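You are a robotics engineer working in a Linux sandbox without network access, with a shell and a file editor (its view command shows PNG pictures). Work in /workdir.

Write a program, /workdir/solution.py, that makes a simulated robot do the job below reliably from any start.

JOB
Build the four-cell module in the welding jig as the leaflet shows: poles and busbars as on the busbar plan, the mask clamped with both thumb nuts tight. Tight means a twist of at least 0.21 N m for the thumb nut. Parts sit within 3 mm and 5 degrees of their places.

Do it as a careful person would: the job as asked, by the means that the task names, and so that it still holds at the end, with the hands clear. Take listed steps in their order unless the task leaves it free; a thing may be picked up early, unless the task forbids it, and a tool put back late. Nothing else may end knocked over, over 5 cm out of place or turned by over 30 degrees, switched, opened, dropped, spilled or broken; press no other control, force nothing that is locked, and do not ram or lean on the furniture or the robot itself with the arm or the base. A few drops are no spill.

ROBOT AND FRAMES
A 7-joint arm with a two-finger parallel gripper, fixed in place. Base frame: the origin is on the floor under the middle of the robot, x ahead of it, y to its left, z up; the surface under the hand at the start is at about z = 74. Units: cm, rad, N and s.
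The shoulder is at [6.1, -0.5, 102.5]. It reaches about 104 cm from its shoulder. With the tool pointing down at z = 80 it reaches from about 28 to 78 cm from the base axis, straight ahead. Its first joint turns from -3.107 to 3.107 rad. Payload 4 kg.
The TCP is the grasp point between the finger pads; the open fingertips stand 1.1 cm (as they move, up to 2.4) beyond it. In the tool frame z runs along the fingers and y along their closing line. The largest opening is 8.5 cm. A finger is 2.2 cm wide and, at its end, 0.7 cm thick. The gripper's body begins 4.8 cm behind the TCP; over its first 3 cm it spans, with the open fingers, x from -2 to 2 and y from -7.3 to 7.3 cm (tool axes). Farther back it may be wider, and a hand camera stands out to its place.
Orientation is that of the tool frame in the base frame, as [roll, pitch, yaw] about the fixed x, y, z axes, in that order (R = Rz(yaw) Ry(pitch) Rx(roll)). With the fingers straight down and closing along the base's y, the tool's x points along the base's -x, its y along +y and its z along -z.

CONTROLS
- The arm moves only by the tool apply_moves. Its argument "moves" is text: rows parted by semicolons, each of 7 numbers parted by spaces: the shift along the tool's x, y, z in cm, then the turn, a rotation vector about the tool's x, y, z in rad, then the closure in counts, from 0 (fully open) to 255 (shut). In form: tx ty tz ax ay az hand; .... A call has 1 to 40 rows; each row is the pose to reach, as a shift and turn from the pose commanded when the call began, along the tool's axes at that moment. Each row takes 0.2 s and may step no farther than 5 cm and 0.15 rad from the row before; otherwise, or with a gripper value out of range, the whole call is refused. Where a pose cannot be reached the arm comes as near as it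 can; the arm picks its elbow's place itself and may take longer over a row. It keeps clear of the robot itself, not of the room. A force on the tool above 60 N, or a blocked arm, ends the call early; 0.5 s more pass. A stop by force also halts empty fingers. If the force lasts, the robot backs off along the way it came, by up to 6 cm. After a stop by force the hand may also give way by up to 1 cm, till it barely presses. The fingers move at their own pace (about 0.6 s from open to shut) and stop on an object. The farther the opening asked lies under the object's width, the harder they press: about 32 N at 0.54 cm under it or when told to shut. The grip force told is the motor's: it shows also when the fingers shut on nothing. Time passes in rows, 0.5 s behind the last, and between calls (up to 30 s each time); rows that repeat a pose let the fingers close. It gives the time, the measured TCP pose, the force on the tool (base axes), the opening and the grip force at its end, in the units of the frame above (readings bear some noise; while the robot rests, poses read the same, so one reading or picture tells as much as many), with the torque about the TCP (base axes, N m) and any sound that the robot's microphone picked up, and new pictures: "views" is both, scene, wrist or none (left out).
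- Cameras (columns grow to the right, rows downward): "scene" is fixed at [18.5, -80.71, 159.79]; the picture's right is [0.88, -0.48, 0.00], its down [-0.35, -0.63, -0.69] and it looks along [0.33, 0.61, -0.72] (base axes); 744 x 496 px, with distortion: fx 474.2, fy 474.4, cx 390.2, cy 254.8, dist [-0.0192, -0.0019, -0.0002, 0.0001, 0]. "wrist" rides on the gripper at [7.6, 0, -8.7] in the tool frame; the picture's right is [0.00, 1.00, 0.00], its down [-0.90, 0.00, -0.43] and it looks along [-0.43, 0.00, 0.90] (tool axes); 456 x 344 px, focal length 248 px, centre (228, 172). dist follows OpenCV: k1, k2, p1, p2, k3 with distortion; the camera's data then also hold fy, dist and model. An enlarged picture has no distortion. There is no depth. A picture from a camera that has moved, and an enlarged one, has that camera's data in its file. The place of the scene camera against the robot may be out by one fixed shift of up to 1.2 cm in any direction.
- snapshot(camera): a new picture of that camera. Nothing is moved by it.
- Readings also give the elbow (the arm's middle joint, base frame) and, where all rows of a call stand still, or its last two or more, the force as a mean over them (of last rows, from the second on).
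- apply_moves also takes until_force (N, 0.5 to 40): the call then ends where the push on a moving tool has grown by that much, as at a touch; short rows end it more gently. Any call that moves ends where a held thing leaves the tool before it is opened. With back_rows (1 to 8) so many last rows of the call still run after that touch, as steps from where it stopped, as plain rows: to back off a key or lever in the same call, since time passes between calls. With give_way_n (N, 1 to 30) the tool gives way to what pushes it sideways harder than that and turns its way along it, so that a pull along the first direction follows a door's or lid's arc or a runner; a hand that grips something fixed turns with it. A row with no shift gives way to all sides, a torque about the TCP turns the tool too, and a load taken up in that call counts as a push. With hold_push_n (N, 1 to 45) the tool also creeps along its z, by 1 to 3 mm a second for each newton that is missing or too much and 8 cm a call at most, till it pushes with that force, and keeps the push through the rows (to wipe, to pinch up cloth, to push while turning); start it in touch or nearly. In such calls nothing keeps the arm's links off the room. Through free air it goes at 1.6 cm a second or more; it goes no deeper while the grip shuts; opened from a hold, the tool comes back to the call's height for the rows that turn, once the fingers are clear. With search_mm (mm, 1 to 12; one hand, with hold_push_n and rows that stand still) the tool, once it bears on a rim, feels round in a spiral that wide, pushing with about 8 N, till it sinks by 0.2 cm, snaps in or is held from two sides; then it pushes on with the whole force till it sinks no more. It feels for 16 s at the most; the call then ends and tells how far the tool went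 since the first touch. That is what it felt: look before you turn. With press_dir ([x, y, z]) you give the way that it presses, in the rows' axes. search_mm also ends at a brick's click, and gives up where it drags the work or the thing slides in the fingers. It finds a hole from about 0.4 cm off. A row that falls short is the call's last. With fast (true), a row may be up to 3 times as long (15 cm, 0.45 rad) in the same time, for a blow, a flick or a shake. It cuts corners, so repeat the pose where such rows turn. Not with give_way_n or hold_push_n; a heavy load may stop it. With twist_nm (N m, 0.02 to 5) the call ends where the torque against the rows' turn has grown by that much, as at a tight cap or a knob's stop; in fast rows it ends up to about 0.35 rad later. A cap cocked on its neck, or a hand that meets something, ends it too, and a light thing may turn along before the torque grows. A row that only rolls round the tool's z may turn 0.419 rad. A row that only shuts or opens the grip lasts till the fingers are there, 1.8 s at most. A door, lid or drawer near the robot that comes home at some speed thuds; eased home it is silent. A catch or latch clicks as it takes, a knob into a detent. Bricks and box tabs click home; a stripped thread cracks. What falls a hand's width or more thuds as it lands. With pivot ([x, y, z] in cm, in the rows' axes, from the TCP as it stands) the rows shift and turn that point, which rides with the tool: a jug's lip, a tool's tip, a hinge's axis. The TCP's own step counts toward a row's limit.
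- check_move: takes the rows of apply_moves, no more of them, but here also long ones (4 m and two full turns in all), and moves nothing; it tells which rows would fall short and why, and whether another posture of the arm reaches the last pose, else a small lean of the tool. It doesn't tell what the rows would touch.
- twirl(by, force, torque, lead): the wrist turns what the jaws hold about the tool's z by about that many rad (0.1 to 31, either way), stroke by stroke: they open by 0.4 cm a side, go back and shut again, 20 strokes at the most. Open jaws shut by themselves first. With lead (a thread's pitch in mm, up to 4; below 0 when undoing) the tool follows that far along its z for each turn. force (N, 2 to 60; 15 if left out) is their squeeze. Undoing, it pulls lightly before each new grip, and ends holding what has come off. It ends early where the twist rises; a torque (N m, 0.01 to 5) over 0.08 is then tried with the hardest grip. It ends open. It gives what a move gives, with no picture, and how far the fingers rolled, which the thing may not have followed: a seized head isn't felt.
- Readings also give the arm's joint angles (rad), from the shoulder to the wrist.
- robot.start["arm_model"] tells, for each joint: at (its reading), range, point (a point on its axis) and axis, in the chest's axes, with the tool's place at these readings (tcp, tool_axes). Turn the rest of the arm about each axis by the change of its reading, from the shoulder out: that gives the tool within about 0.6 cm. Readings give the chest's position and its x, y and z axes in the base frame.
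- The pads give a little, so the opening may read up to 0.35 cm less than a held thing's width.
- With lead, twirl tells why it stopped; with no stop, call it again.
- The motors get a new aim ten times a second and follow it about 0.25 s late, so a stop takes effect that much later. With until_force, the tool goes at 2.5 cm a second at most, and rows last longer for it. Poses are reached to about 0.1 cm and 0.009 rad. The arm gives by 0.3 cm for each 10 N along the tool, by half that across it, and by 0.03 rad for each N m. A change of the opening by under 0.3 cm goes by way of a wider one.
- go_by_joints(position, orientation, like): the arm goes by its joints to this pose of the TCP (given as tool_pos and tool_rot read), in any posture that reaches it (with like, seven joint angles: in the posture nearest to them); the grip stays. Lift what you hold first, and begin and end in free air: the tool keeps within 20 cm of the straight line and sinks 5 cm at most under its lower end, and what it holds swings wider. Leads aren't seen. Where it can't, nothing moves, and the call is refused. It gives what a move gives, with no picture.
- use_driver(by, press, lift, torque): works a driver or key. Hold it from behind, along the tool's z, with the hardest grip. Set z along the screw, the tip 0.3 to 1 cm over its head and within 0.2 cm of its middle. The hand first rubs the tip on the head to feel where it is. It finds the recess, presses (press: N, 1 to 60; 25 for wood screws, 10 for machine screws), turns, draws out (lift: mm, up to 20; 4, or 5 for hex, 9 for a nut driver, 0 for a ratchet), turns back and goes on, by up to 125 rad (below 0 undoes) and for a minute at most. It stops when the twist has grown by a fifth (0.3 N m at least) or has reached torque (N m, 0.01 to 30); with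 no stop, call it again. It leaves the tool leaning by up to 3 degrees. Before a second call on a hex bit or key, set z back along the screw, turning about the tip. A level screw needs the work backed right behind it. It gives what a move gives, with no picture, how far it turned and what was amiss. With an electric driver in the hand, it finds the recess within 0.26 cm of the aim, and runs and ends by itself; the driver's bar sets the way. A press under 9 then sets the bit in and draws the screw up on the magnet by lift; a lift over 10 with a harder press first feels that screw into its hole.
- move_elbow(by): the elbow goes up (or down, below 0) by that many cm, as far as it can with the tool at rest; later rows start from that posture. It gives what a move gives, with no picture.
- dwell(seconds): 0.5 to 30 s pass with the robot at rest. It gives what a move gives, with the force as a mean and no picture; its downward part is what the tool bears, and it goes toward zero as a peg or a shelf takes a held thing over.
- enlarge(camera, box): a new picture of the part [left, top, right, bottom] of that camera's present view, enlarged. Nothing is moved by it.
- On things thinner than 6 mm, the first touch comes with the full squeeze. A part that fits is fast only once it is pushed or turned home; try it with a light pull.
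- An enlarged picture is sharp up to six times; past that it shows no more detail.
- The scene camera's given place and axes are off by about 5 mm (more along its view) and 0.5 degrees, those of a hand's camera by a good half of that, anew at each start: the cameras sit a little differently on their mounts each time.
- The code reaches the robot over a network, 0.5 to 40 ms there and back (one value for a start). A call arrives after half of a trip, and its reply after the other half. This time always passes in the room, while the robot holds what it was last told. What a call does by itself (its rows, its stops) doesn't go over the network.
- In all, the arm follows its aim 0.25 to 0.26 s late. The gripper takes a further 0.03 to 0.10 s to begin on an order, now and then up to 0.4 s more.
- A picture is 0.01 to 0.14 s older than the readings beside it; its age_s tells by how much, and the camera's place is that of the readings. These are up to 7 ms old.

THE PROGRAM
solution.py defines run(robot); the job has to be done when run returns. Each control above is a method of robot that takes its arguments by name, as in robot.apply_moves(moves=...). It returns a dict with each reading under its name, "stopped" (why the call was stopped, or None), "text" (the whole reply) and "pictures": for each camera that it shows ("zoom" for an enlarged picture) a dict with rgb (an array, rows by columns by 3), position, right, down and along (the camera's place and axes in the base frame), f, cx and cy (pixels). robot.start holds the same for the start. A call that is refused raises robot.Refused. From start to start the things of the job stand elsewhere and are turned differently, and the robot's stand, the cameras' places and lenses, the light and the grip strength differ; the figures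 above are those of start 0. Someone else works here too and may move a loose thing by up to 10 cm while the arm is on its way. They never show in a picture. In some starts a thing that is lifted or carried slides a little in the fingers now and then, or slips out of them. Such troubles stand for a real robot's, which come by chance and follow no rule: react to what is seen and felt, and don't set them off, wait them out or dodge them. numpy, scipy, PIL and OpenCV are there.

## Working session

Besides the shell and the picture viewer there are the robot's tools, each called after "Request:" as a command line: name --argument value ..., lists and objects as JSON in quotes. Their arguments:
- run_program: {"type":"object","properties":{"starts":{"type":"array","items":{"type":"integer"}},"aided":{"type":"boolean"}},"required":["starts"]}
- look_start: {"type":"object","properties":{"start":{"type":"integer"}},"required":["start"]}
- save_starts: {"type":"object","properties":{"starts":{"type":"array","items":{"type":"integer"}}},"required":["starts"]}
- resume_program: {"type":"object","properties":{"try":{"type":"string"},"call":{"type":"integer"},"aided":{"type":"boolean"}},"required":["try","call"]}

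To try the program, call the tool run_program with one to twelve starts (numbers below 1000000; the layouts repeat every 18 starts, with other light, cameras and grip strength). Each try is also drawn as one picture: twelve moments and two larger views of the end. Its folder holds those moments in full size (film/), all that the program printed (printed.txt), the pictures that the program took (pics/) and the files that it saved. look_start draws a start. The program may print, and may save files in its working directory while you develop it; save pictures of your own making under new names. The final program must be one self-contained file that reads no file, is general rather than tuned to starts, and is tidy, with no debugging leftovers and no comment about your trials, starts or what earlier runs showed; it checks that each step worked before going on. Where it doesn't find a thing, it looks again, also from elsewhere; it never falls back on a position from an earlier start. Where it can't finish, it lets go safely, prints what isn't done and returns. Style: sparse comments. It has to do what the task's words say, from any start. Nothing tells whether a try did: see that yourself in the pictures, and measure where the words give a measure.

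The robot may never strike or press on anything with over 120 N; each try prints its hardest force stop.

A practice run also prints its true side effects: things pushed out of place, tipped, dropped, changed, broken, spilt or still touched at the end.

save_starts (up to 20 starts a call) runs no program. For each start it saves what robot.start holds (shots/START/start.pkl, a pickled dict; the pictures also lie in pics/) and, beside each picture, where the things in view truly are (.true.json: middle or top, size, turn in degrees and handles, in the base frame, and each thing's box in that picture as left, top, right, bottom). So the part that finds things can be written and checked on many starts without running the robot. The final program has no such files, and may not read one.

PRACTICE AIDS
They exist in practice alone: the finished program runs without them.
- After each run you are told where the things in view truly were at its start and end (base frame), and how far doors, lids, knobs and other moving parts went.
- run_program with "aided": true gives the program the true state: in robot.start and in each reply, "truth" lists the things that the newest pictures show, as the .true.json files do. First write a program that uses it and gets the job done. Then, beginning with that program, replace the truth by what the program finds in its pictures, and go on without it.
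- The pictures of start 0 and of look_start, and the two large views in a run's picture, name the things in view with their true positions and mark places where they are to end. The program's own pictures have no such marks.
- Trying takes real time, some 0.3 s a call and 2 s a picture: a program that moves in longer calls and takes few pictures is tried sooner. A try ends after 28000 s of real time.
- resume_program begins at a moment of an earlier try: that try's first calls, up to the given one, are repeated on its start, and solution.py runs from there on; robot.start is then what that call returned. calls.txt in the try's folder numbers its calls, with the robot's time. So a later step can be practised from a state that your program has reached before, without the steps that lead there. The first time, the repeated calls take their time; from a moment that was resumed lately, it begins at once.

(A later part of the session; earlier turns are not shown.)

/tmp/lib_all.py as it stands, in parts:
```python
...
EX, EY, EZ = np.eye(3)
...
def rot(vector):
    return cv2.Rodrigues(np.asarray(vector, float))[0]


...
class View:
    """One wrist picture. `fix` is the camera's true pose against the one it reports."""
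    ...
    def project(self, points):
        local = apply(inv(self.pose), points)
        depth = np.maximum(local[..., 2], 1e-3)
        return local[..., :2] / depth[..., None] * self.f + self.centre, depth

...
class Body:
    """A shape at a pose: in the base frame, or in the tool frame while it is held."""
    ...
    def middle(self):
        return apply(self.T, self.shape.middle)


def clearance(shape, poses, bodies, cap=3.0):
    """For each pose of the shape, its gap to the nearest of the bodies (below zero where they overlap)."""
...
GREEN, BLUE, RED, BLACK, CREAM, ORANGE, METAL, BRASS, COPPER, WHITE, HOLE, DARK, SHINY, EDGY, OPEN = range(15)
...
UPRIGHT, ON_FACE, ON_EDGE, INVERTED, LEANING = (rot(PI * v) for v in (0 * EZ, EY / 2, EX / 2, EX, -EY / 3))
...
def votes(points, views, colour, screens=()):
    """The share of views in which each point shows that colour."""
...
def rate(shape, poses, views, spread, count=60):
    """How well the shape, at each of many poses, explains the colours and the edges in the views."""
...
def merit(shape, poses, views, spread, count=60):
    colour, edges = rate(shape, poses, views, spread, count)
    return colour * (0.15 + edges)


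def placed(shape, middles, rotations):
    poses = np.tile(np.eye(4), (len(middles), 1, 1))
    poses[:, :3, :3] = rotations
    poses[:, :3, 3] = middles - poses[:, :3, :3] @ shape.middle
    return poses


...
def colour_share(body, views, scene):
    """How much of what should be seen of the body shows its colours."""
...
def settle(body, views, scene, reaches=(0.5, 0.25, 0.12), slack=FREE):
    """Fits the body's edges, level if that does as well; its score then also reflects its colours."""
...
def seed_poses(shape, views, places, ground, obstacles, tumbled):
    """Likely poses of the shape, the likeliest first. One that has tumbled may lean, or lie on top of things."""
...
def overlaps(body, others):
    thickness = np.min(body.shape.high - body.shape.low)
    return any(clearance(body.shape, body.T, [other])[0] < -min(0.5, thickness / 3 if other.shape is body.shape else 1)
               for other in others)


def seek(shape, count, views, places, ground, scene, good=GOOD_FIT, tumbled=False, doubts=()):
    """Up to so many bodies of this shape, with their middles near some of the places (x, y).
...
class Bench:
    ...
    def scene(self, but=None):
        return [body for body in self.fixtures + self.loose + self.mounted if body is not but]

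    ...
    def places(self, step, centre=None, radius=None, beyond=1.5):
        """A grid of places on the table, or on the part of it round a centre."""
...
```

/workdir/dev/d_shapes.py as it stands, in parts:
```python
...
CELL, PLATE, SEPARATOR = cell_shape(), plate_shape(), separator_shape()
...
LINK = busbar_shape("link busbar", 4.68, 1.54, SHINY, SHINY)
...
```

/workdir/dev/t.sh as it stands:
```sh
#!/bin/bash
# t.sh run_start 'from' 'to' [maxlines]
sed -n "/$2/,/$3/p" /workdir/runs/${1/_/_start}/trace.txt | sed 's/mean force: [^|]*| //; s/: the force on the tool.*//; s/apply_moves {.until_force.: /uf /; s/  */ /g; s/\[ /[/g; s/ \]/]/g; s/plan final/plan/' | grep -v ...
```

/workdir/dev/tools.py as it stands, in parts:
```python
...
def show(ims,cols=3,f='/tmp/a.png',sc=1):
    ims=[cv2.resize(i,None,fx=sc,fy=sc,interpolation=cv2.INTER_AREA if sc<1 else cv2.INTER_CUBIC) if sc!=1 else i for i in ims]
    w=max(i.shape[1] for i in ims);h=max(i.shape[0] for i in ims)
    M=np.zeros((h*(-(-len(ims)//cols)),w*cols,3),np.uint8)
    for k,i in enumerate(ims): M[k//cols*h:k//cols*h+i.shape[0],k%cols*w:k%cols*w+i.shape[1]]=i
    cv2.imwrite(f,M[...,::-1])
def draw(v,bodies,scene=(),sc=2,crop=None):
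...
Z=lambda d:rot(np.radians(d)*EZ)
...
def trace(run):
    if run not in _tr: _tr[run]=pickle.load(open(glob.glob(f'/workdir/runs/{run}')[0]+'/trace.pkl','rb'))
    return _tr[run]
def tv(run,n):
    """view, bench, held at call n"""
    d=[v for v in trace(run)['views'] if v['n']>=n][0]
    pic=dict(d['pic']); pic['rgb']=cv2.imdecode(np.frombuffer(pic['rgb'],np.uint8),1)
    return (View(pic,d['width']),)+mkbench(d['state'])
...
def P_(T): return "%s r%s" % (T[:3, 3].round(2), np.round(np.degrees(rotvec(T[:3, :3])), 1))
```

```bash
cd /workdir/runs; cat 0{18,19,2*}_*/printed.txt | grep -i "slipped" | sort | uniq -c; grep -l "separator slipped" */printed.txt; ls -d 0{18,19,2*}_* | wc -l; for d in 0{18,19,2*}_*; do n=$(grep -c slipped $d/printed.txt); [ $n -gt 0 ] && echo -n "$d:$n "; done; echo; cd ../dev; W=200 ./t.sh 028_124 'STEP 17' 'slipped' 30;  W=200 ./t.sh 028_120 'STEP 11' 'END' 150
```

```text
      2 Setback: the black end busbar slipped out of the fingers.
     14 Setback: the cell slipped out of the fingers.
      4 Setback: the cover slipped out of the fingers.
      7 Setback: the end plate slipped out of the fingers.
      5 Setback: the link busbar slipped out of the fingers.
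      1 Setback: the mask slipped out of the fingers.
      1 Setback: the red end busbar slipped out of the fingers.
      1 Setback: the separator slipped out of the fingers.
      8 Setback: the thumb nut slipped out of the fingers.
028_start131/printed.txt
68
018_start42:2 020_start55:3 020_start59:3 020_start60:2 020_start64:1 021_start73:1 025_start72:1 025_start77:1 025_start81:3 025_start86:1 025_start87:4 025_start91:3 027_start110:1 027_start111:2 027_start114:3 027_start116:1 027_start118:1 028_start120:4 028_start124:3 028_start130:2 028_start131:1 
1611.5 #975 STEP 17 thumb nut [0.541, 0.77, 0.73, 1.292, -0.517, 1.276, -2.861]
1611.5 #975 look_again 
1648.8 #1009 search_table
1678.6 #1030 look_again 
2067.9 #1370 TROUBLE mount no thumb nut is in sight
2067.9 #1370 recover 
2067.9 #1370 STEP 17 thumb nut [0.431, 1.119, -0.703, 0.515, 0.675, 1.326, 2.009]
2067.9 #1370 TROUBLE mount no thumb nut is in sight
2067.9 #1370 recover 
2067.9 #1370 STEP 17 thumb nut [0.431, 1.119, -0.703, 0.515, 0.675, 1.326, 2.009]
2067.9 #1370 TROUBLE mount no thumb nut is in sight
2067.9 #1370 recover 
2067.9 #1370 STEP 17 thumb nut [0.431, 1.119, -0.703, 0.515, 0.675, 1.326, 2.009]
2067.9 #1370 TROUBLE mount no thumb nut is in sight
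2067.9 #1370 recover 
2067.9 #1370 STEP 17 thumb nut [0.431, 1.119, -0.703, 0.515, 0.675, 1.326, 2.009]
2067.9 #1370 TROUBLE mount no thumb nut is in sight
2067.9 #1370 recover 
2067.9 #1370 STEP 17 thumb nut [0.431, 1.119, -0.703, 0.515, 0.675, 1.326, 2.009]
2067.9 #1370 TROUBLE mount no thumb nut is in sight
2067.9 #1370 recover 
2067.9 #1370 STEP 17 thumb nut [0.431, 1.119, -0.703, 0.515, 0.675, 1.326, 2.009]
2067.9 #1370 TROUBLE mount no thumb nut is in sight
2067.9 #1370 recover 
2067.9 #1370 STEP 17 thumb nut [0.431, 1.119, -0.703, 0.515, 0.675, 1.326, 2.009]
2067.9 #1370 TROUBLE mount no thumb nut is in sight
2067.9 #1370 recover 
2067.9 #1370 STEP 17 thumb nut [0.431, 1.119, -0.703, 0.515, 0.675, 1.326, 2.009]
2067.9 #1370 TROUBLE mount no thumb nut is in sight
2067.9 #1370 recover 
 849.6 #527 STEP 11 link busbar [-0.038, 0.393, -0.063, 1.522, 0.026, 1.229, 0.59]
 849.6 #527 plan True open 4.0/1.8 run 2.2 lean 0.00/0.00 spin -0.88 merit 1.76 to [49.41 -0.96 86.58] r[0. 0. 90.]
 849.6 #527 take link busbar[43.51 -31.45 75.77] r[-0. -0. -90.] 
 849.6 #527 plan True open 4.0/1.8 run 2.2 lean 0.00/0.00 spin -0.88 merit 1.76 to [49.41 -0.96 86.58] r[0. 0. 90.]
 855.4 #530 confirm link busbar True [43.53 -31.47 75.77] r[-0. -0. -90.] 0.74
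 855.4 #530 plan True open 4.0/1.8 run 2.2 lean 0.00/0.00 spin -0.88 merit 1.80 to [49.41 -0.96 86.58] r[0. 0. 90.]
 860.1 #534 confirm link busbar True [43.51 -31.47 75.77] r[-0. -0. -90.1] 0.81
 860.1 #534 confirm link busbar True [43.52 -31.47 75.77] r[-0. -0. -90.1] 0.80
 864.9 #537 hover 
 864.9 #537 low route 3.5 4 3 top 100
 867.6 #538 apply_moves {} [47.59 -22.22 95.79] F [-0.3 1.6 0.5] w 0.0 joints allow a turn about the tool's z of: [3.84, -4.189] | heard: thud | stopped in row 11: the held thing left the tool; the co
 867.6 #538 TROUBLE hover the link busbar slipped out of the fingers
 867.6 #538 recover 
 867.6 #538 look_again 
 887.6 #555 confirm mask True [56.67 -31.41 74.77] r[0. 0. 90.] 0.74
 887.6 #555 confirm red end busbar True [37.51 -23.85 75.41] r[39.4 -39.5 -83.4] 0.79
 887.6 #555 confirm black end busbar True [38.55 -31.43 75.77] r[0. -0. 90.1] 0.65
 887.6 #555 seek link busbar 1 2464 ['[47.11 -8.13 75.71] r[-72.3 -73.1 66.8] 0.45'] cpu 2
 887.6 #555 STEP 11 link busbar [-0.686, 0.337, -0.305, 1.716, 0.126, 1.012, 2.047]
 887.6 #555 TROUBLE plan the link busbar cannot be gripped where it is
 887.6 #555 plan True open 4.0/1.8 run 2.2 lean 0.00/0.00 spin -0.77 merit 1.85 to [49.41 -0.96 86.58] r[0. 0. 90.]
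 887.6 #555 take link busbar[43.52 -38.93 75.77] r[0. -0. 89.9] 
 887.6 #555 plan True open 4.0/1.8 run 2.2 lean 0.00/0.00 spin -0.77 merit 1.85 to [49.41 -0.96 86.58] r[0. 0. 90.]
 900.9 #558 confirm link busbar True [43.52 -38.92 75.68] r[-0.7 2.5 90.] 0.80
 900.9 #558 plan True open 4.0/1.8 run 2.2 lean 0.04/0.00 spin -0.83 merit 1.85 to [49.41 -0.96 86.58] r[0. 0. 90.]
 905.5 #562 confirm link busbar True [43.53 -38.98 75.77] r[-0. 0. 89.9] 0.80
 905.5 #562 confirm link busbar True [43.53 -38.98 75.77] r[-0. 0. 90.] 0.79
 910.8 #565 hover 
 910.8 #565 low route 3.5 3 3 top 100
 914.6 #566 apply_moves {} [49.71 -2.11 95.9] F [0.8 1. -1.7] w 0.0 joints allow a turn about the tool's z of: [2.618, -5.585] | heard: thud | stopped in row 17: the held thing left the tool; the comm
 914.6 #566 TROUBLE hover the link busbar slipped out of the fingers
 914.6 #566 recover 
 914.6 #566 look_again 
 932.5 #583 seek link busbar 1 2465 ['[55.81 -1.23 76.72] r[76.1 -73. -67.3] 0.54'] cpu 2
 932.5 #583 STEP 11 link busbar [-0.286, 0.26, -0.347, 1.817, 0.117, 0.984, 2.047]
 932.5 #583 TROUBLE plan the link busbar cannot be gripped where it is
 932.5 #583 make_way link busbar[47.11 -8.13 75.71] r[-72.3 -73.1 66.8] 
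 932.5 #583 TROUBLE plan the link busbar cannot be gripped where it is
 932.5 #583 TROUBLE mount what seemed a link busbar cannot be gripped
 932.5 #583 recover 
 932.5 #583 STEP 11 link busbar [-0.286, 0.26, -0.347, 1.817, 0.117, 0.984, 2.047]
 932.5 #583 TROUBLE plan the link busbar cannot be gripped where it is
 932.5 #583 make_way link busbar[55.81 -1.23 76.72] r[76.1 -73. -67.3] 
 932.5 #583 take link busbar[55.81 -1.23 76.72] r[76.1 -73. -67.3] 
 932.5 #583 TROUBLE plan the link busbar cannot be gripped where it is
 932.5 #583 recover 
 932.5 #583 look_again 
 964.0 #600 confirm link busbar True [55.84 -0.93 76.84] r[86.6 -85.4 -58.8] 0.50
 964.0 #600 seek link busbar 1 2468 ['[55.26 3.2 76.07] r[69.4 69.1 69.1] 0.43'] cpu 2
 964.0 #600 STEP 11 link busbar [0.517, 0.202, 0.705, 2.002, -0.257, 0.709, -1.895]
 964.0 #600 TROUBLE plan the link busbar cannot be gripped where it is
 964.0 #600 make_way link busbar[55.26 3.2 76.07] r[69.4 69.1 69.1] 
 964.0 #600 TROUBLE plan the link busbar cannot be gripped where it is
 964.0 #600 take link busbar[55.26 3.2 76.07] r[69.4 69.1 69.1] 
 964.0 #600 TROUBLE plan the link busbar cannot be gripped where it is
 964.0 #600 recover 
 964.0 #600 look_again 
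 995.6 #617 confirm link busbar True [55.46 3.39 76.06] r[-74. -72.8 68.] 0.54
 995.6 #617 confirm link busbar True [55.82 -0.89 76.78] r[88.2 -87.1 -57.3] 0.47
 995.6 #617 STEP 11 link busbar [-0.154, 0.396, -0.354, 1.632, 0.169, 1.04, 2.016]
 995.6 #617 TROUBLE plan the link busbar cannot be gripped where it is
 995.6 #617 make_way link busbar[55.46 3.39 76.06] r[-74. -72.8 68.] 
 995.6 #617 TROUBLE plan the link busbar cannot be gripped where it is
 995.6 #617 TROUBLE mount what seemed a link busbar cannot be gripped
 995.6 #617 recover 
 995.6 #617 STEP 11 link busbar [-0.154, 0.396, -0.354, 1.632, 0.169, 1.04, 2.016]
 995.6 #617 TROUBLE plan the link busbar cannot be gripped where it is
 995.6 #617 make_way link busbar[55.82 -0.89 76.78] r[88.2 -87.1 -57.3] 
 995.6 #617 take link busbar[55.82 -0.89 76.78] r[88.2 -87.1 -57.3] 
 995.6 #617 TROUBLE plan the link busbar cannot be gripped where it is
 995.6 #617 recover 
 995.6 #617 look_again 
1023.6 #634 confirm link busbar True [55.78 -0.98 76.74] r[88.7 -86.9 -57.2] 0.54
1023.6 #634 seek link busbar 1 2466 ['[55.2 -3.82 76.07] r[-69.3 69.2 -69.2] 0.46'] cpu 2
1023.6 #634 STEP 11 link busbar [0.534, 0.208, 0.719, 2.002, -0.276, 0.712, -1.876]
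1023.6 #634 TROUBLE plan the link busbar cannot be gripped where it is
1023.6 #634 make_way link busbar[55.2 -3.82 76.07] r[-69.3 69.2 -69.2] 
1023.6 #634 TROUBLE plan the link busbar cannot be gripped where it is
1023.6 #634 take link busbar[55.2 -3.82 76.07] r[-69.3 69.2 -69.2] 
1023.6 #634 TROUBLE plan the link busbar cannot be gripped where it is
1023.6 #634 recover 
1023.6 #634 look_again 
1051.7 #651 confirm link busbar False [55.2 -3.82 76.07] r[-69.3 69.2 -69.2] 0.46
1051.7 #651 confirm link busbar True [55.86 -1.04 76.56] r[83.7 -82.8 -60.8] 0.54
1051.7 #651 seek link busbar 1 2464 ['[55.85 -4.62 77.71] r[69.2 -69.4 -69.4] 0.60'] cpu 2
1051.7 #651 STEP 11 link busbar [-0.271, 0.396, -0.326, 1.628, 0.161, 1.044, 2.025]
1051.7 #651 TROUBLE plan the link busbar cannot be gripped where it is
1051.7 #651 make_way link busbar[55.85 -4.62 77.71] r[69.2 -69.4 -69.4] 
1051.7 #651 TROUBLE plan the link busbar cannot be gripped where it is
1051.7 #651 TROUBLE mount what seemed a link busbar cannot be gripped
1051.7 #651 recover 
1051.7 #651 STEP 11 link busbar [-0.271, 0.396, -0.326, 1.628, 0.161, 1.044, 2.025]
1051.7 #651 TROUBLE plan the link busbar cannot be gripped where it is
1051.7 #651 make_way link busbar[55.86 -1.04 76.56] r[83.7 -82.8 -60.8] 
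1051.7 #651 take link busbar[55.86 -1.04 76.56] r[83.7 -82.8 -60.8] 
1051.7 #651 TROUBLE plan the link busbar cannot be gripped where it is
1051.7 #651 recover 
1051.7 #651 look_again 
1081.9 #668 confirm link busbar True [54.59 -0.09 76.53] r[-50.5 57.9 -76.] 0.59
1081.9 #668 seek link busbar 1 2461 ['[56.51 -1.28 77.03] r[69.2 -69.5 -69.5] 0.44'] cpu 2
1081.9 #668 STEP 11 link busbar [0.503, 0.202, 0.688, 2.002, -0.264, 0.707, -1.885]
1081.9 #668 TROUBLE plan the link busbar cannot be gripped where it is
1081.9 #668 plan False open 6.9/4.7 run 2.0 lean 0.39/0.39 spin 0.01 merit 2.07 to [64.71 -2.01 74.87] r[22.9 -114.9 -114.9]
1081.9 #668 take link busbar[56.51 -1.28 77.03] r[69.2 -69.5 -69.5] 
1081.9 #668 plan False open 6.9/4.7 run 2.0 lean 0.39/0.39 spin 0.01 merit 2.07 to [64.71 -2.01 74.87] r[22.9 -114.9 -114.9]
1094.2 #671 confirm link busbar True [56.92 -1.15 76.87] r[61.9 -62. -73.7] 0.51
1094.2 #671 plan False open 6.9/4.7 run 3.3 lean 0.37/0.20 spin 0.01 merit 2.39 to [65.05 -1.5 74.87] r[69.3 -69.3 -69.3]
1099.2 #675 confirm link busbar True [58.08 -2.32 76.83] r[63.3 -63.4 -74.1] 0.54
1099.2 #675 confirm link busbar True [57.54 -3.12 76.55] r[55.1 -55.1 -77.1] 0.59
1107.0 #679 TROUBLE take the grip on the link busbar is 0.0 cm wide
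1107.0 #679 recover 
1107.0 #679 look_again 
1127.7 #696 confirm link busbar False [57.54 -3.12 76.55] r[55.1 -55.1 -77.1] 0.59
1127.7 #696 seek link busbar 1 9844 ['[73.94 7.8 76.54] r[44.4 23.5 103.8] 0.51'] cpu 6
1127.7 #696 STEP 11 link busbar [0.394, 0.241, 0.62, 1.95, -0.272, 0.721, -1.887]
1127.7 #696 TROUBLE plan the link busbar cannot be gripped where it is
1127.7 #696 plan False open 6.9/4.7 run 2.4 lean 0.42/0.98 spin 0.57 merit 1.14 to [67.5 -13.5 73.97] r[0. 0. 0.]
1127.7 #696 take link busbar[73.94 7.8 76.54] r[44.4 23.5 103.8] 
1127.7 #696 plan False open 6.9/4.7 run 2.4 lean 0.42/0.98 spin 0.57 merit 1.14 to [67.5 -13.5 73.97] r[0. 0. 0.]
1145.6 #699 confirm link busbar True [75.51 8.18 76.52] r[46.5 18.7 93.5] 0.43
1145.6 #699 TROUBLE plan the link busbar cannot be gripped where it is
1148.4 #700 END real 920 cpu 180
```

```bash
cd /workdir/dev; export OMP_NUM_THREADS=1; cat > /tmp/q1.py <<'E'
from tools import *
run='028_start120'
t=trace(run)
ims=[]
for lo,hi in ((539,555),(567,583)):
    ns=[v['n'] for v in t['views'] if lo<=v['n']<=hi]; print(ns)
    vs=[tv(run,n)[0] for n in ns]
    if lo==539: ims+=[cv2.resize(v.rgb,None,fx=.9,fy=.9) for v in vs[1::2]]
    ims+=[cv2.resize(v.rgb,None,fx=.9,fy=.9) for v in vs[::2]]
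show(ims,4)
E
PYTHONPATH=. python3 /tmp/q1.py; W=200 ./t.sh 028_124 'STEP 16' 'slipped' 30
```

```text
1370.9 #894 STEP 16 thumb nut [0.07, 0.602, 0.178, 1.143, -0.108, 1.407, -0.529]
1370.9 #894 plan True open 4.9/2.7 run 2.6 lean 0.00/0.00 spin 0.63 merit 2.54 to [61.01 9.76 88.66] r[0. 0. -30.]
1370.9 #894 take thumb nut[41.85 -25.68 74.01] r[-0. -0. 14.8] 
1370.9 #894 plan True open 4.9/2.7 run 2.6 lean 0.00/0.00 spin 0.63 merit 2.54 to [61.01 9.76 88.66] r[0. 0. -30.]
1375.5 #897 confirm thumb nut True [41.82 -25.65 74.01] r[-0. -0. 14.8] 0.59
1375.5 #897 plan True open 4.9/2.7 run 2.6 lean 0.00/0.00 spin 0.62 merit 2.54 to [61.01 9.76 88.66] r[0. 0. -30.]
1380.1 #901 confirm thumb nut True [41.88 -25.6 74.01] r[0. -0. 14.8] 0.79
1380.1 #901 confirm thumb nut True [41.85 -25.63 74.01] r[-0. 0. 14.8] 0.71
1385.4 #904 hover 
1385.4 #904 low route 2.8 4 2 top 97
1387.6 #905 apply_moves {} [44.42 -23.51 95.92] F [1. 2.2 0.] w 0.0 joints allow a turn about the tool's z of: [4.538, -3.665] | heard: thud, thud | stopped in row 9: the held thing left the tool; the
1387.6 #905 TROUBLE hover the thumb nut slipped out of the fingers
1439.2 #944 STEP 16 thumb nut [-0.777, 0.536, -0.065, 0.869, 0.03, 1.737, 2.051]
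1439.2 #944 plan True open 4.9/2.7 run 2.6 lean 0.00/0.00 spin 0.30 merit 2.64 to [61.01 9.76 88.66] r[-0. 0. -120.]
1439.2 #944 take thumb nut[73.44 -20.67 74.01] r[-0. -0. -45.2] 
1439.2 #944 plan True open 4.9/2.7 run 2.6 lean 0.00/0.00 spin 0.30 merit 2.64 to [61.01 9.76 88.66] r[-0. 0. -120.]
1450.0 #947 confirm thumb nut True [73.47 -20.68 74.01] r[0. 0. -45.2] 0.72
1450.0 #947 plan True open 4.9/2.7 run 2.6 lean 0.00/0.00 spin 0.30 merit 2.64 to [61.01 9.76 88.66] r[-0. 0. -120.]
1455.1 #951 confirm thumb nut True [73.48 -20.67 74.01] r[0. 0. -45.2] 0.81
1455.1 #951 confirm thumb nut True [73.48 -20.67 74.01] r[0. -0. -45.2] 0.79
1460.4 #954 hover 
1460.4 #954 low route 2.8 4 2 top 97
1465.4 #957 hold [-0.05 -0. 2.72] pitch 0.1 0.83 jig [-0.03 10.96 17.69] up [0. -0.15] yaw -119.8 w 2.6 F [0.1 -1.1 -1.]
1465.4 #957 insert 
1467.8 #960 hold [-0.05 -0. 2.71] pitch 0.2 0.83 jig [-0.02 10.8 15.3] up [0.02 -0.19] yaw -120.2 w 2.6 F [-0.2 0.6 -0.7]
1471.6 #962 uf 5.0} [61.02 9.68 92.4] F [0.3 -0.6 -0.9] w 2.6 stopped in row 5
1471.6 #962 lowered to 0.08
1471.6 #962 feel_stud 
1472.7 #963 uf 3.5} [61.02 9.68 92.4] F [0. -0.1 1.2] w 2.6 stopped in row 3
1474.7 #965 left at [-0.01 10.76 14.32] r[-0.1 0. -120.]Traceback (most recent call last):
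  File "/tmp/q1.py", line 1, in <module>
    from tools import *
  File "/workdir/dev/tools.py", line 2, in <module>
    import numpy as np,cv2
ModuleNotFoundError: No module named 'cv2'
```

View /tmp/a.png

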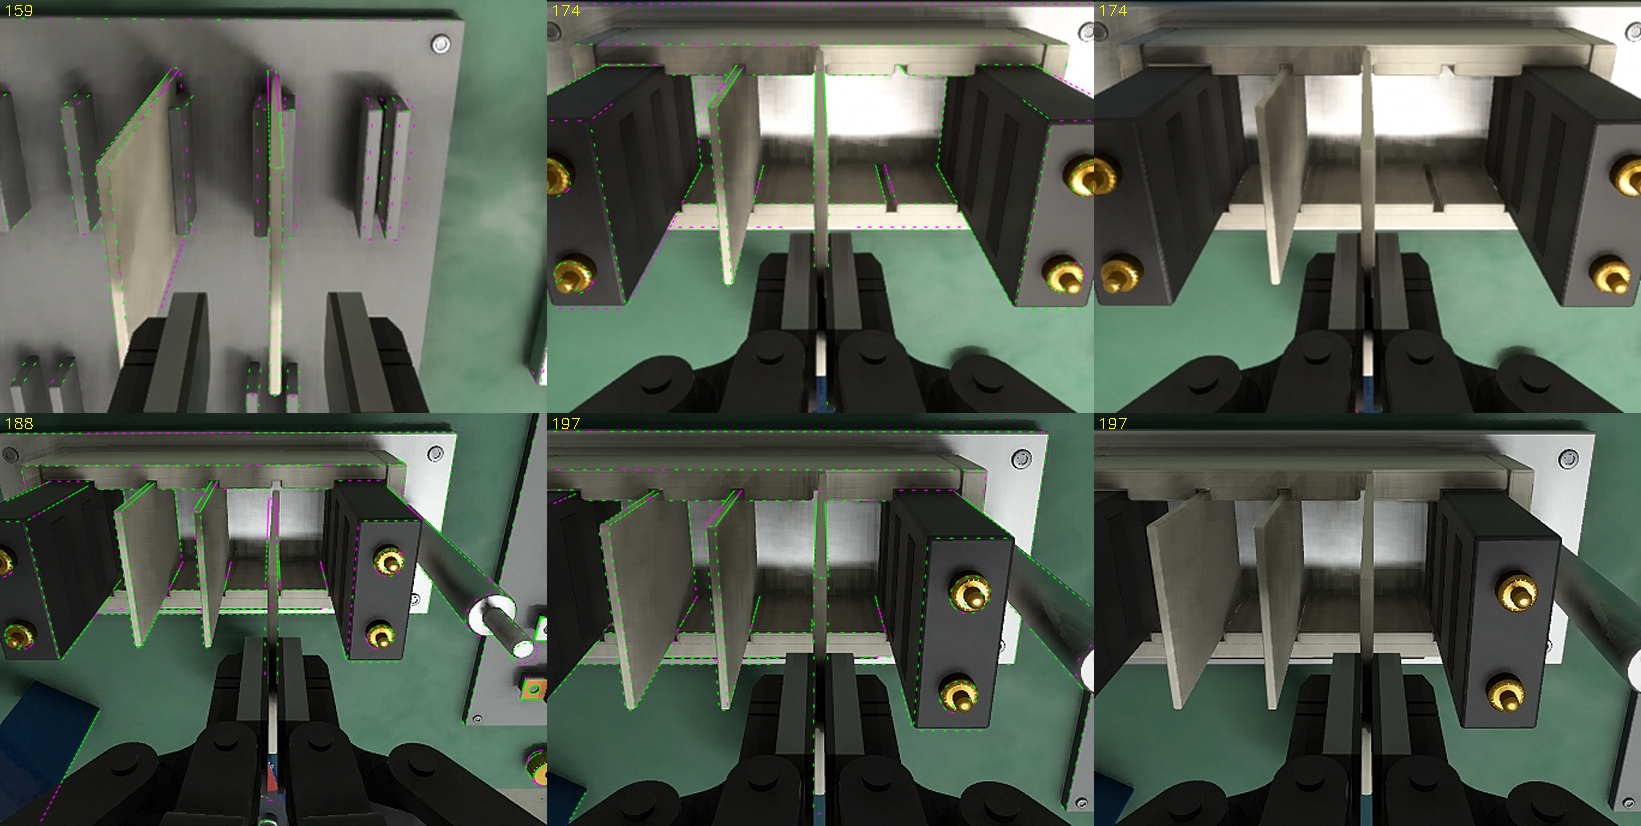

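```bash
cd /workdir/dev; echo $PYTHONPATH; cat > py.sh <<'E'
#!/bin/bash
cd /workdir/dev; OMP_NUM_THREADS=1 PYTHONPATH=/workdir/dev:$PYTHONPATH timeout ${T:-550} python3 "$@"
E
chmod +x py.sh; ./py.sh /tmp/q1.py
```

```text
[542, 543, 546, 547, 550, 551, 554, 555]
[570, 571, 574, 575, 578, 579, 582, 583]
```

View /tmp/a.png

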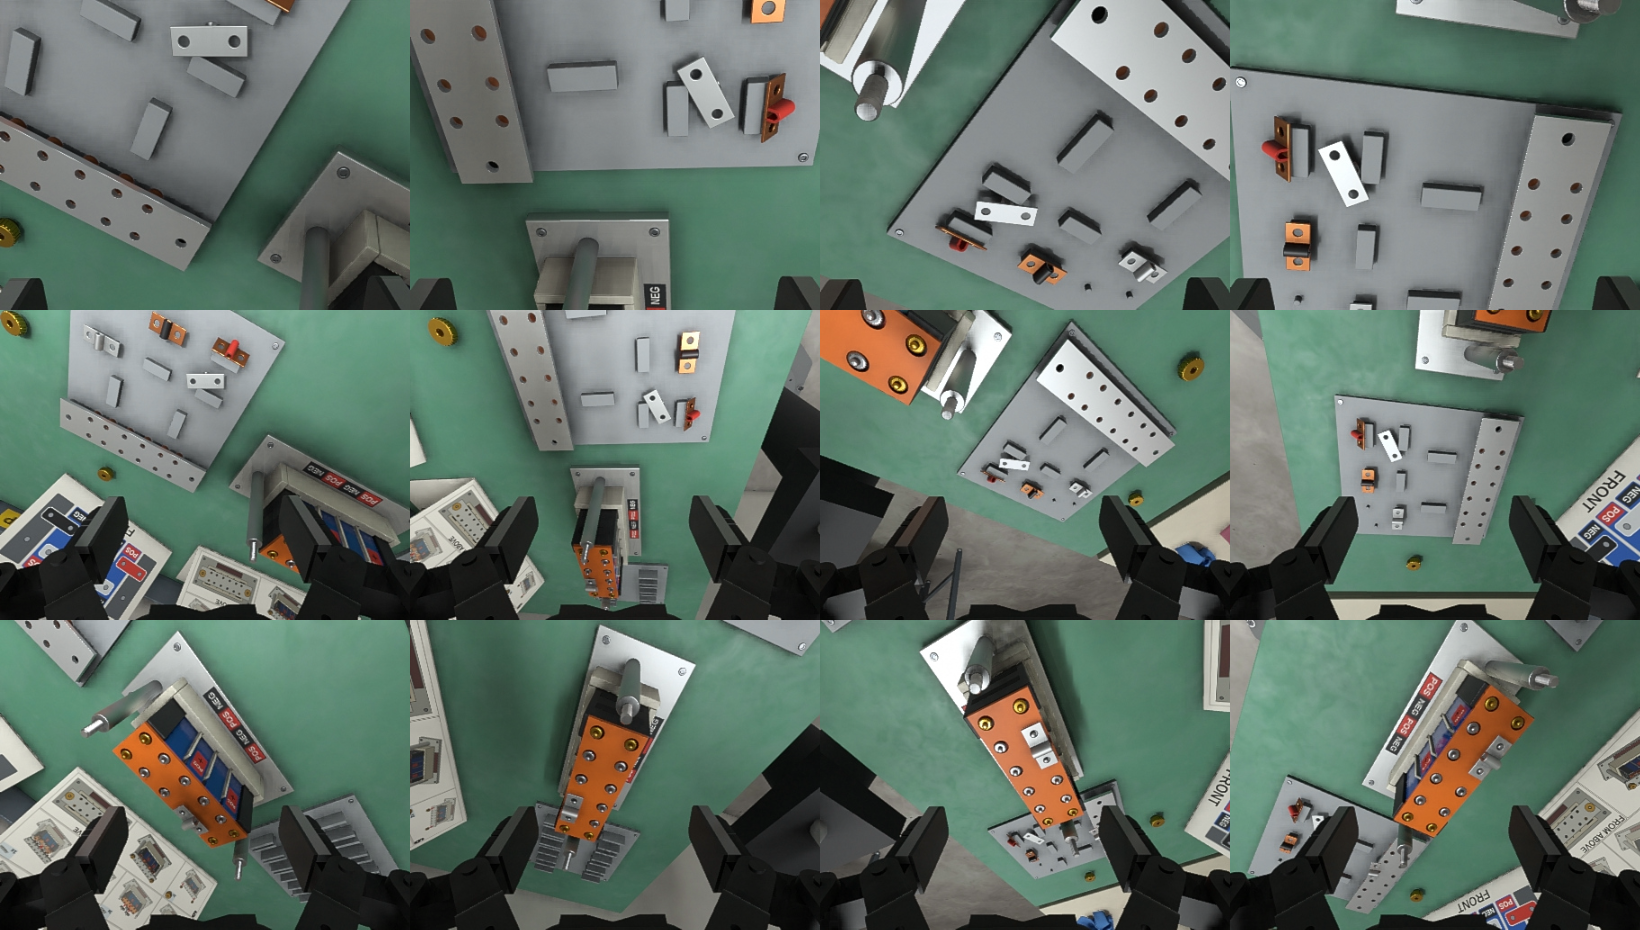

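```bash
cd /workdir/dev; cat > /tmp/q2.py <<'E'
from tools import *
run='028_start120'
t=trace(run)
ns=[v['n'] for v in t['views'] if 539<=v['n']<=555]
vs=[tv(run,n)[0] for n in ns]; B=tv(run,555)[1]
for tumbled in (False,True):
    f=seek(LINK,1,vs[1::2],B.places(.5,np.array([47.6,-22.2]),14,4),B.ground,B.scene(),0.42,tumbled)
    print(tumbled,[(P_(b.T),b.score) for b in f])
run='028_start126'
t=trace(run)
ns=[v['n'] for v in t['views'] if 278<=v['n']<=294]
vs=[tv(run,n)[0] for n in ns]; B=tv(run,294)[1]
B.loose=[b for b in B.loose if not(b.shape is SEPARATOR and b.middle[0]<55)]
for tumbled in (False,True):
    f=seek(SEPARATOR,1,vs[::2],B.places(1,np.array([47,3]),14,4),B.ground,B.scene(),0.2,tumbled)
    print(tumbled,[(P_(b.T),b.score) for b in f])
for v in vs[::2]:
    u,_=v.project(np.array([47.1,2.9,74.3])); print(v.rgb[int(u[1]),int(u[0])], v.rgb[int(u[1]),int(u[0])]*View.gain)
show([v.rgb for v in vs[::2]],4,sc=.9)
E
./py.sh /tmp/q2.py; sed -n 135,238p d_shapes.py
```

```text
False []
True []
False []
True [('[55.84 -7.33 77.84] r[ -3.6 112.5 129.3]', np.float64(0.288234802698302))]
[235 226 206] [201.605 197.541 190.741]
[254 252 234] [217.905 220.267 216.667]
[249 242 222] [213.616 211.526 205.556]
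[237 230 213] [203.321 201.037 197.222]
    return s.done()


def plate_shape():
    s = upright_shape("end plate", 2.4, 6.2, STACK_TOP, BLACK, 0.12)
    s.paint(BLACK, [-1, -2.9, 0], [1, 2.9, 0], -EZ, 1.3)
    s.paint(BLACK, [-1, -0.8, STACK_TOP], [1, 0.8, STACK_TOP], EZ, 0.9)
    for k, normal in itertools.product((1, -1), (EZ, EX, -EX)):
        s.paint(BRASS, [0, k * POLE_ROW - 0.3, 11.35], [0, k * POLE_ROW + 0.3, 11.35], normal, 0.3)
    return s.done()


def separator_shape():
    s = upright_shape("separator", 0.3, 6.2, 9.8, CREAM, 0.03)
    s.paint(CREAM, [0, -3, 9.8], [0, 3, 9.8], EZ, 1.5)
    for k in (1, -1):
        s.paint(CREAM, [0, k * 3.1, 4.5], [0, k * 3.1, 9.6], k * EY, 1.7)
    return s.done()


def pole_places():
    return [np.array([x, y, 0]) for x in CELL_SEATS + PLATE_SEATS for y in (POLE_ROW, -POLE_ROW)]


def cover_shape():
    s = Shape("cover")
    s.box([-8.4, -2.7, 0], [8.4, 2.7, 0.4], 0.02)
    for z, normal in ((0.4, EZ), (0, -EZ)):
        for place in pole_places():
            s.ring(place + z * EZ, 0.65, normal, -1, 8)
        s.paint(ORANGE, [-8.4, -0.6, z], [8.4, 0.6, z], normal, 0.8)
        for y in (-2.45, 2.45):
            s.paint(ORANGE, [-8.4, y, z], [8.4, y, z], normal, 1.5)
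    return s.done()


def mask_shape():
    s = Shape("mask")
    s.box([-12.2, -2.7, 1.3], [12.2, 2.7, 1.9], 0.02)
    s.block([-7.8, -2.2, 0], [7.8, 2.2, 1.3])
    for place in pole_places():
        s.ring(place + 1.9 * EZ, 0.4, EZ, -1, 8)
        s.paint(HOLE, place + 1.9 * EZ, place + 1.9 * EZ, EZ)
        for radius in (0.4, 0.67):
            s.ring(place, radius, -EZ, 0, 6)
        for rim in (place + 0.54 * heading(k * PI / 2) for k in range(4)):
            s.paint(COPPER, rim, rim, -EZ)
    for k, (z, normal) in itertools.product((1, -1), ((1.9, EZ), (1.3, -EZ))):
        s.ring(np.array([k * POST_SEATS[0], 0, z]), 0.43, normal, -1, 10)
        s.paint(METAL, [0, -0.8, z], [k * 9.6, 0.8, z], normal, 1.6)
        s.paint(METAL, [k * 8.5, -2.7, z], [k * 12.2, 2.7, z], normal, 2.4)
    return s.done()


def busbar_shape(name, length, span, colour, sleeve):
    s = Shape(name, 0.25)
    s.box([-length / 2, -0.9, 0], [length / 2, 0.9, 0.15], 0.02)
    s.block([-0.445, -0.9, 0.15], [0.445, 0.9, 1.1])
    for k in (1, -1):
        for z, normal in ((0.15, EZ), (0, -EZ)):
            s.ring(np.array([k * span, 0, z]), 0.36, normal, -1, 10)
            for y in (-0.62, 0.62):
                s.paint(colour, [k * 0.6, y, z], [k * length / 2, y, z], normal, 0.5)
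        s.line([k * 0.445, -0.9, 1.13], [k * 0.445, 0.9, 1.13], EZ, k * EX, 0.44)
        s.paint(sleeve, [k * 0.445, -0.8, 0.3], [k * 0.445, 0.8, 0.8], k * EX, 0.4)
        arch = [(0.445, 0.15), (0.445, 0.69), (0.36, 0.95), (0.15, 1.11), (-0.15, 1.11), (-0.36, 0.95),
                (-0.445, 0.69), (-0.445, 0.15)]
        for (x0, z0), (x1, z1) in zip(arch, arch[1:]):
            s.line([x0, k * 0.9, z0], [x1, k * 0.9, z1], k * EY, unit([z1 - z0, 0, x0 - x1]), weight=0.7)
            rim = [0.4 * (x0 + x1), k * 0.9, 0.46 * (z0 + z1)]
            s.paint(sleeve, rim, rim, k * EY)
        s.paint(colour, [-length / 2, k * 0.9, 0.075], [length / 2, k * 0.9, 0.075], k * EY, 0.4)
    s.paint(sleeve, [-0.3, -0.8, 1.1], [0.3, 0.8, 1.1], EZ, 0.35)
    return s.done()


def nut_shape():
    """A knurled head on a narrow collar."""
    s = Shape("thumb nut", 0.25)
    s.rod(0, 0, 0.6, 1.68, 1.37, 1, 0)
    s.rod(0, 0, 0, 0.6, 0.89, 1, 0)
    s.ring(1.68 * EZ, 1.29, EZ, 1, 24)
    s.ring(0.6 * EZ, 1.36, -EZ, 1, 24)
    s.ring(0 * EZ, 0.89, -EZ, 1, 18)
    for z, normal in ((1.68, EZ), (0, -EZ)):
        s.ring(z * EZ, 0.42, normal, -1, 12)
    for out in (heading(k * PI / 4) for k in range(8)):
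        for place, normal in ((0.9 * out + 1.68 * EZ, EZ), (0.66 * out, -EZ), (1.37 * out + 1.14 * EZ, out)):
            s.paint(BRASS, place, place, normal)
    return s.done()


TABLE, DOT = plain_shape("table", [-100, -120, -20], [100, 120, 0]), plain_shape("dot", [-0.01] * 3, [0.01] * 3)
WALL, PADS = plain_shape("wall", [-150, 0, -80], [150, 20, 150]), plain_shape("pads", [-1.1, -5, -3.8], [1.1, 5, 0])
JIG, RACK, TRAY = jig_shape(), rack_shape(), tray_shape()
LEAFLET, PLAN = sign_shape("leaflet", 42, 30), sign_shape("plan", 30, 21.2)
CELL, PLATE, SEPARATOR = cell_shape(), plate_shape(), separator_shape()
COVER, MASK, NUT = cover_shape(), mask_shape(), nut_shape()
LINK = busbar_shape("link busbar", 4.68, 1.54, SHINY, SHINY)
RED_BAR = busbar_shape("red end busbar", 4.15, 1.3, COPPER, RED)
BLACK_BAR = busbar_shape("black end busbar", 4.15, 1.3, COPPER, DARK)
BUSBARS = (RED_BAR, BLACK_BAR, LINK)
SMALL = BUSBARS + (NUT,)
STOCK = {CELL: 4, PLATE: 2, COVER: 1, SEPARATOR: 3, MASK: 1, NUT: 2, RED_BAR: 1, BLACK_BAR: 1, LINK: 3}
```

View /tmp/a.png

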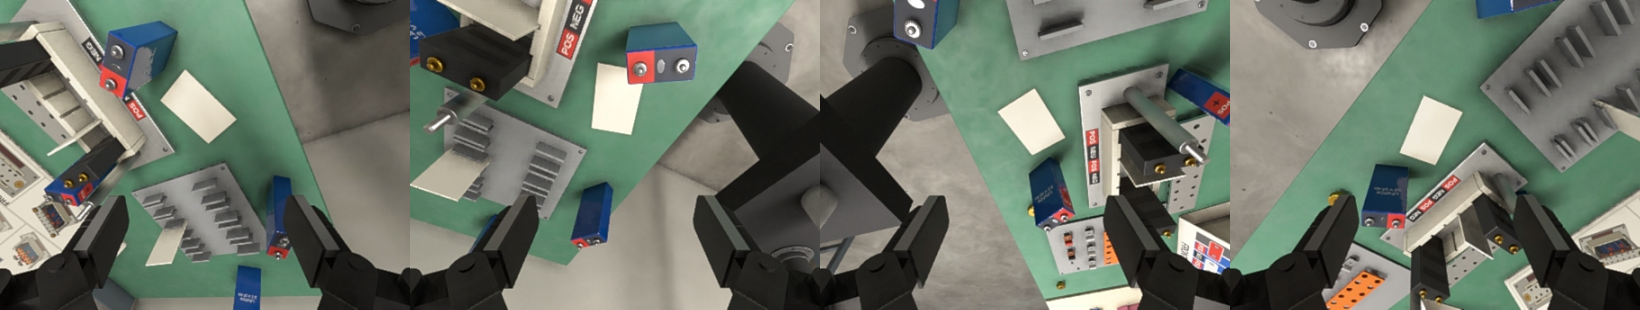

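```bash
cd /workdir/dev; cat > /tmp/q3.py <<'E'
from tools import *
import time
run='028_start120'
t=trace(run)
ns=[v['n'] for v in t['views'] if 539<=v['n']<=555]
vs=[tv(run,n)[0] for n in ns][1::2]; B=tv(run,555)[1]
print([(b.shape.name,b.middle) for b in B.loose])
best=None
for yaw in (-63,117):
  for tilt in (0,.2,.42):
    T=placed(LINK,np.array([[41.7,-25.2,75.4]]),Z(yaw)@rot(tilt*EY)@INVERTED)[0]
    b=Body(LINK,T); settle(b,vs,B.scene(),(0.5,0.3,0.15,0.12)); print(yaw,tilt,P_(b.T),b.T[2,:3],'%.2f'%b.score,colour_share(b,vs,B.scene()),merit(LINK,b.T[None],vs,.3,70),rate(LINK,b.T[None],vs,.3,70),overlaps(b,B.scene()[1:]),clearance(LINK,b.T,B.scene()))
    if best is None or b.score>best.score: best=b
obst=B.scene()[1:]
for tumbled in (False,True):
    t0=time.time()
    s=seed_poses(LINK,vs,B.places(.5,np.array([47.6,-22.2]),14,4),B.ground,obst,tumbled)
    m=s[:,:3,:3]@LINK.middle+s[:,:3,3]; d=np.linalg.norm(m-best.middle,axis=1); sc=merit(LINK,s,vs,.3,70)
    print(len(s),np.nonzero(d<1)[0][:5],sc[d<1][:5],sc[:5],m[:5],time.time()-t0)
print(votes(best.middle[None],vs,EDGY))
show([draw(v,[best],B.scene(),1) for v in vs],4,sc=.9)
E
./py.sh /tmp/q3.py
```

```text
[('mask', array([ 56.719, -31.458,  75.724])), ('thumb nut', array([ 47.443, -51.568,  74.815])), ('thumb nut', array([ 66.957, -35.421,  74.814])), ('red end busbar', array([ 37.095, -23.891,  75.801])), ('black end busbar', array([ 38.533, -31.447,  76.324])), ('link busbar', array([ 43.518, -38.932,  76.324]))]
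-63 0 [ 41.7  -25.16  75.88] r[153.7 -93.7   0. ] [ 0. -0. -1.] 0.71 0.9732399464742866 [0.629] (array([0.918]), array([0.535])) False [-0.046]
-63 0.2 [ 41.7  -25.16  75.88] r[153.7 -93.7   0. ] [ 0. -0. -1.] 0.71 0.9732401233780363 [0.629] (array([0.918]), array([0.535])) False [-0.046]
-63 0.42 [ 41.7  -25.16  75.88] r[153.7 -93.7   0. ] [ 0. -0. -1.] 0.72 0.973239082081622 [0.629] (array([0.918]), array([0.535])) False [-0.046]
117 0 [ 41.7  -25.16  75.88] r[ 93.7 153.7  -0. ] [-0.  0. -1.] 0.71 0.9732399465213993 [0.617] (array([0.918]), array([0.522])) False [-0.046]
117 0.2 [ 41.7  -25.16  75.88] r[ 93.7 153.7  -0. ] [-0.  0. -1.] 0.71 0.9732400633611475 [0.617] (array([0.918]), array([0.522])) False [-0.046]
117 0.42 [ 41.7  -25.16  75.88] r[ 93.7 153.7  -0. ] [-0.  0. -1.] 0.71 0.9732400724328573 [0.617] (array([0.918]), array([0.522])) False [-0.046]
1430 [ 595  691  901 1025 1164] [0.478 0.466 0.459 0.466 0.458] [0.637 0.641 0.643 0.649 0.629] [[ 60.5   -27.     75.814]
 [ 60.5   -27.5    75.814]
 [ 53.5   -34.     75.675]
 [ 53.5   -33.5    75.675]
 [ 49.    -35.5    75.814]] 1.3754260540008545
1730 [ 899 1262 1479 1523 1537] [0.469 0.436 0.438 0.432 0.429] [0.655 0.656 0.63  0.628 0.625] [[ 49.5   -35.     76.598]
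 [ 49.    -35.     76.598]
 [ 50.    -35.     76.598]
 [ 49.    -35.     76.598]
 [ 49.    -35.5    75.427]] 1.662811040878296
[0.]
```

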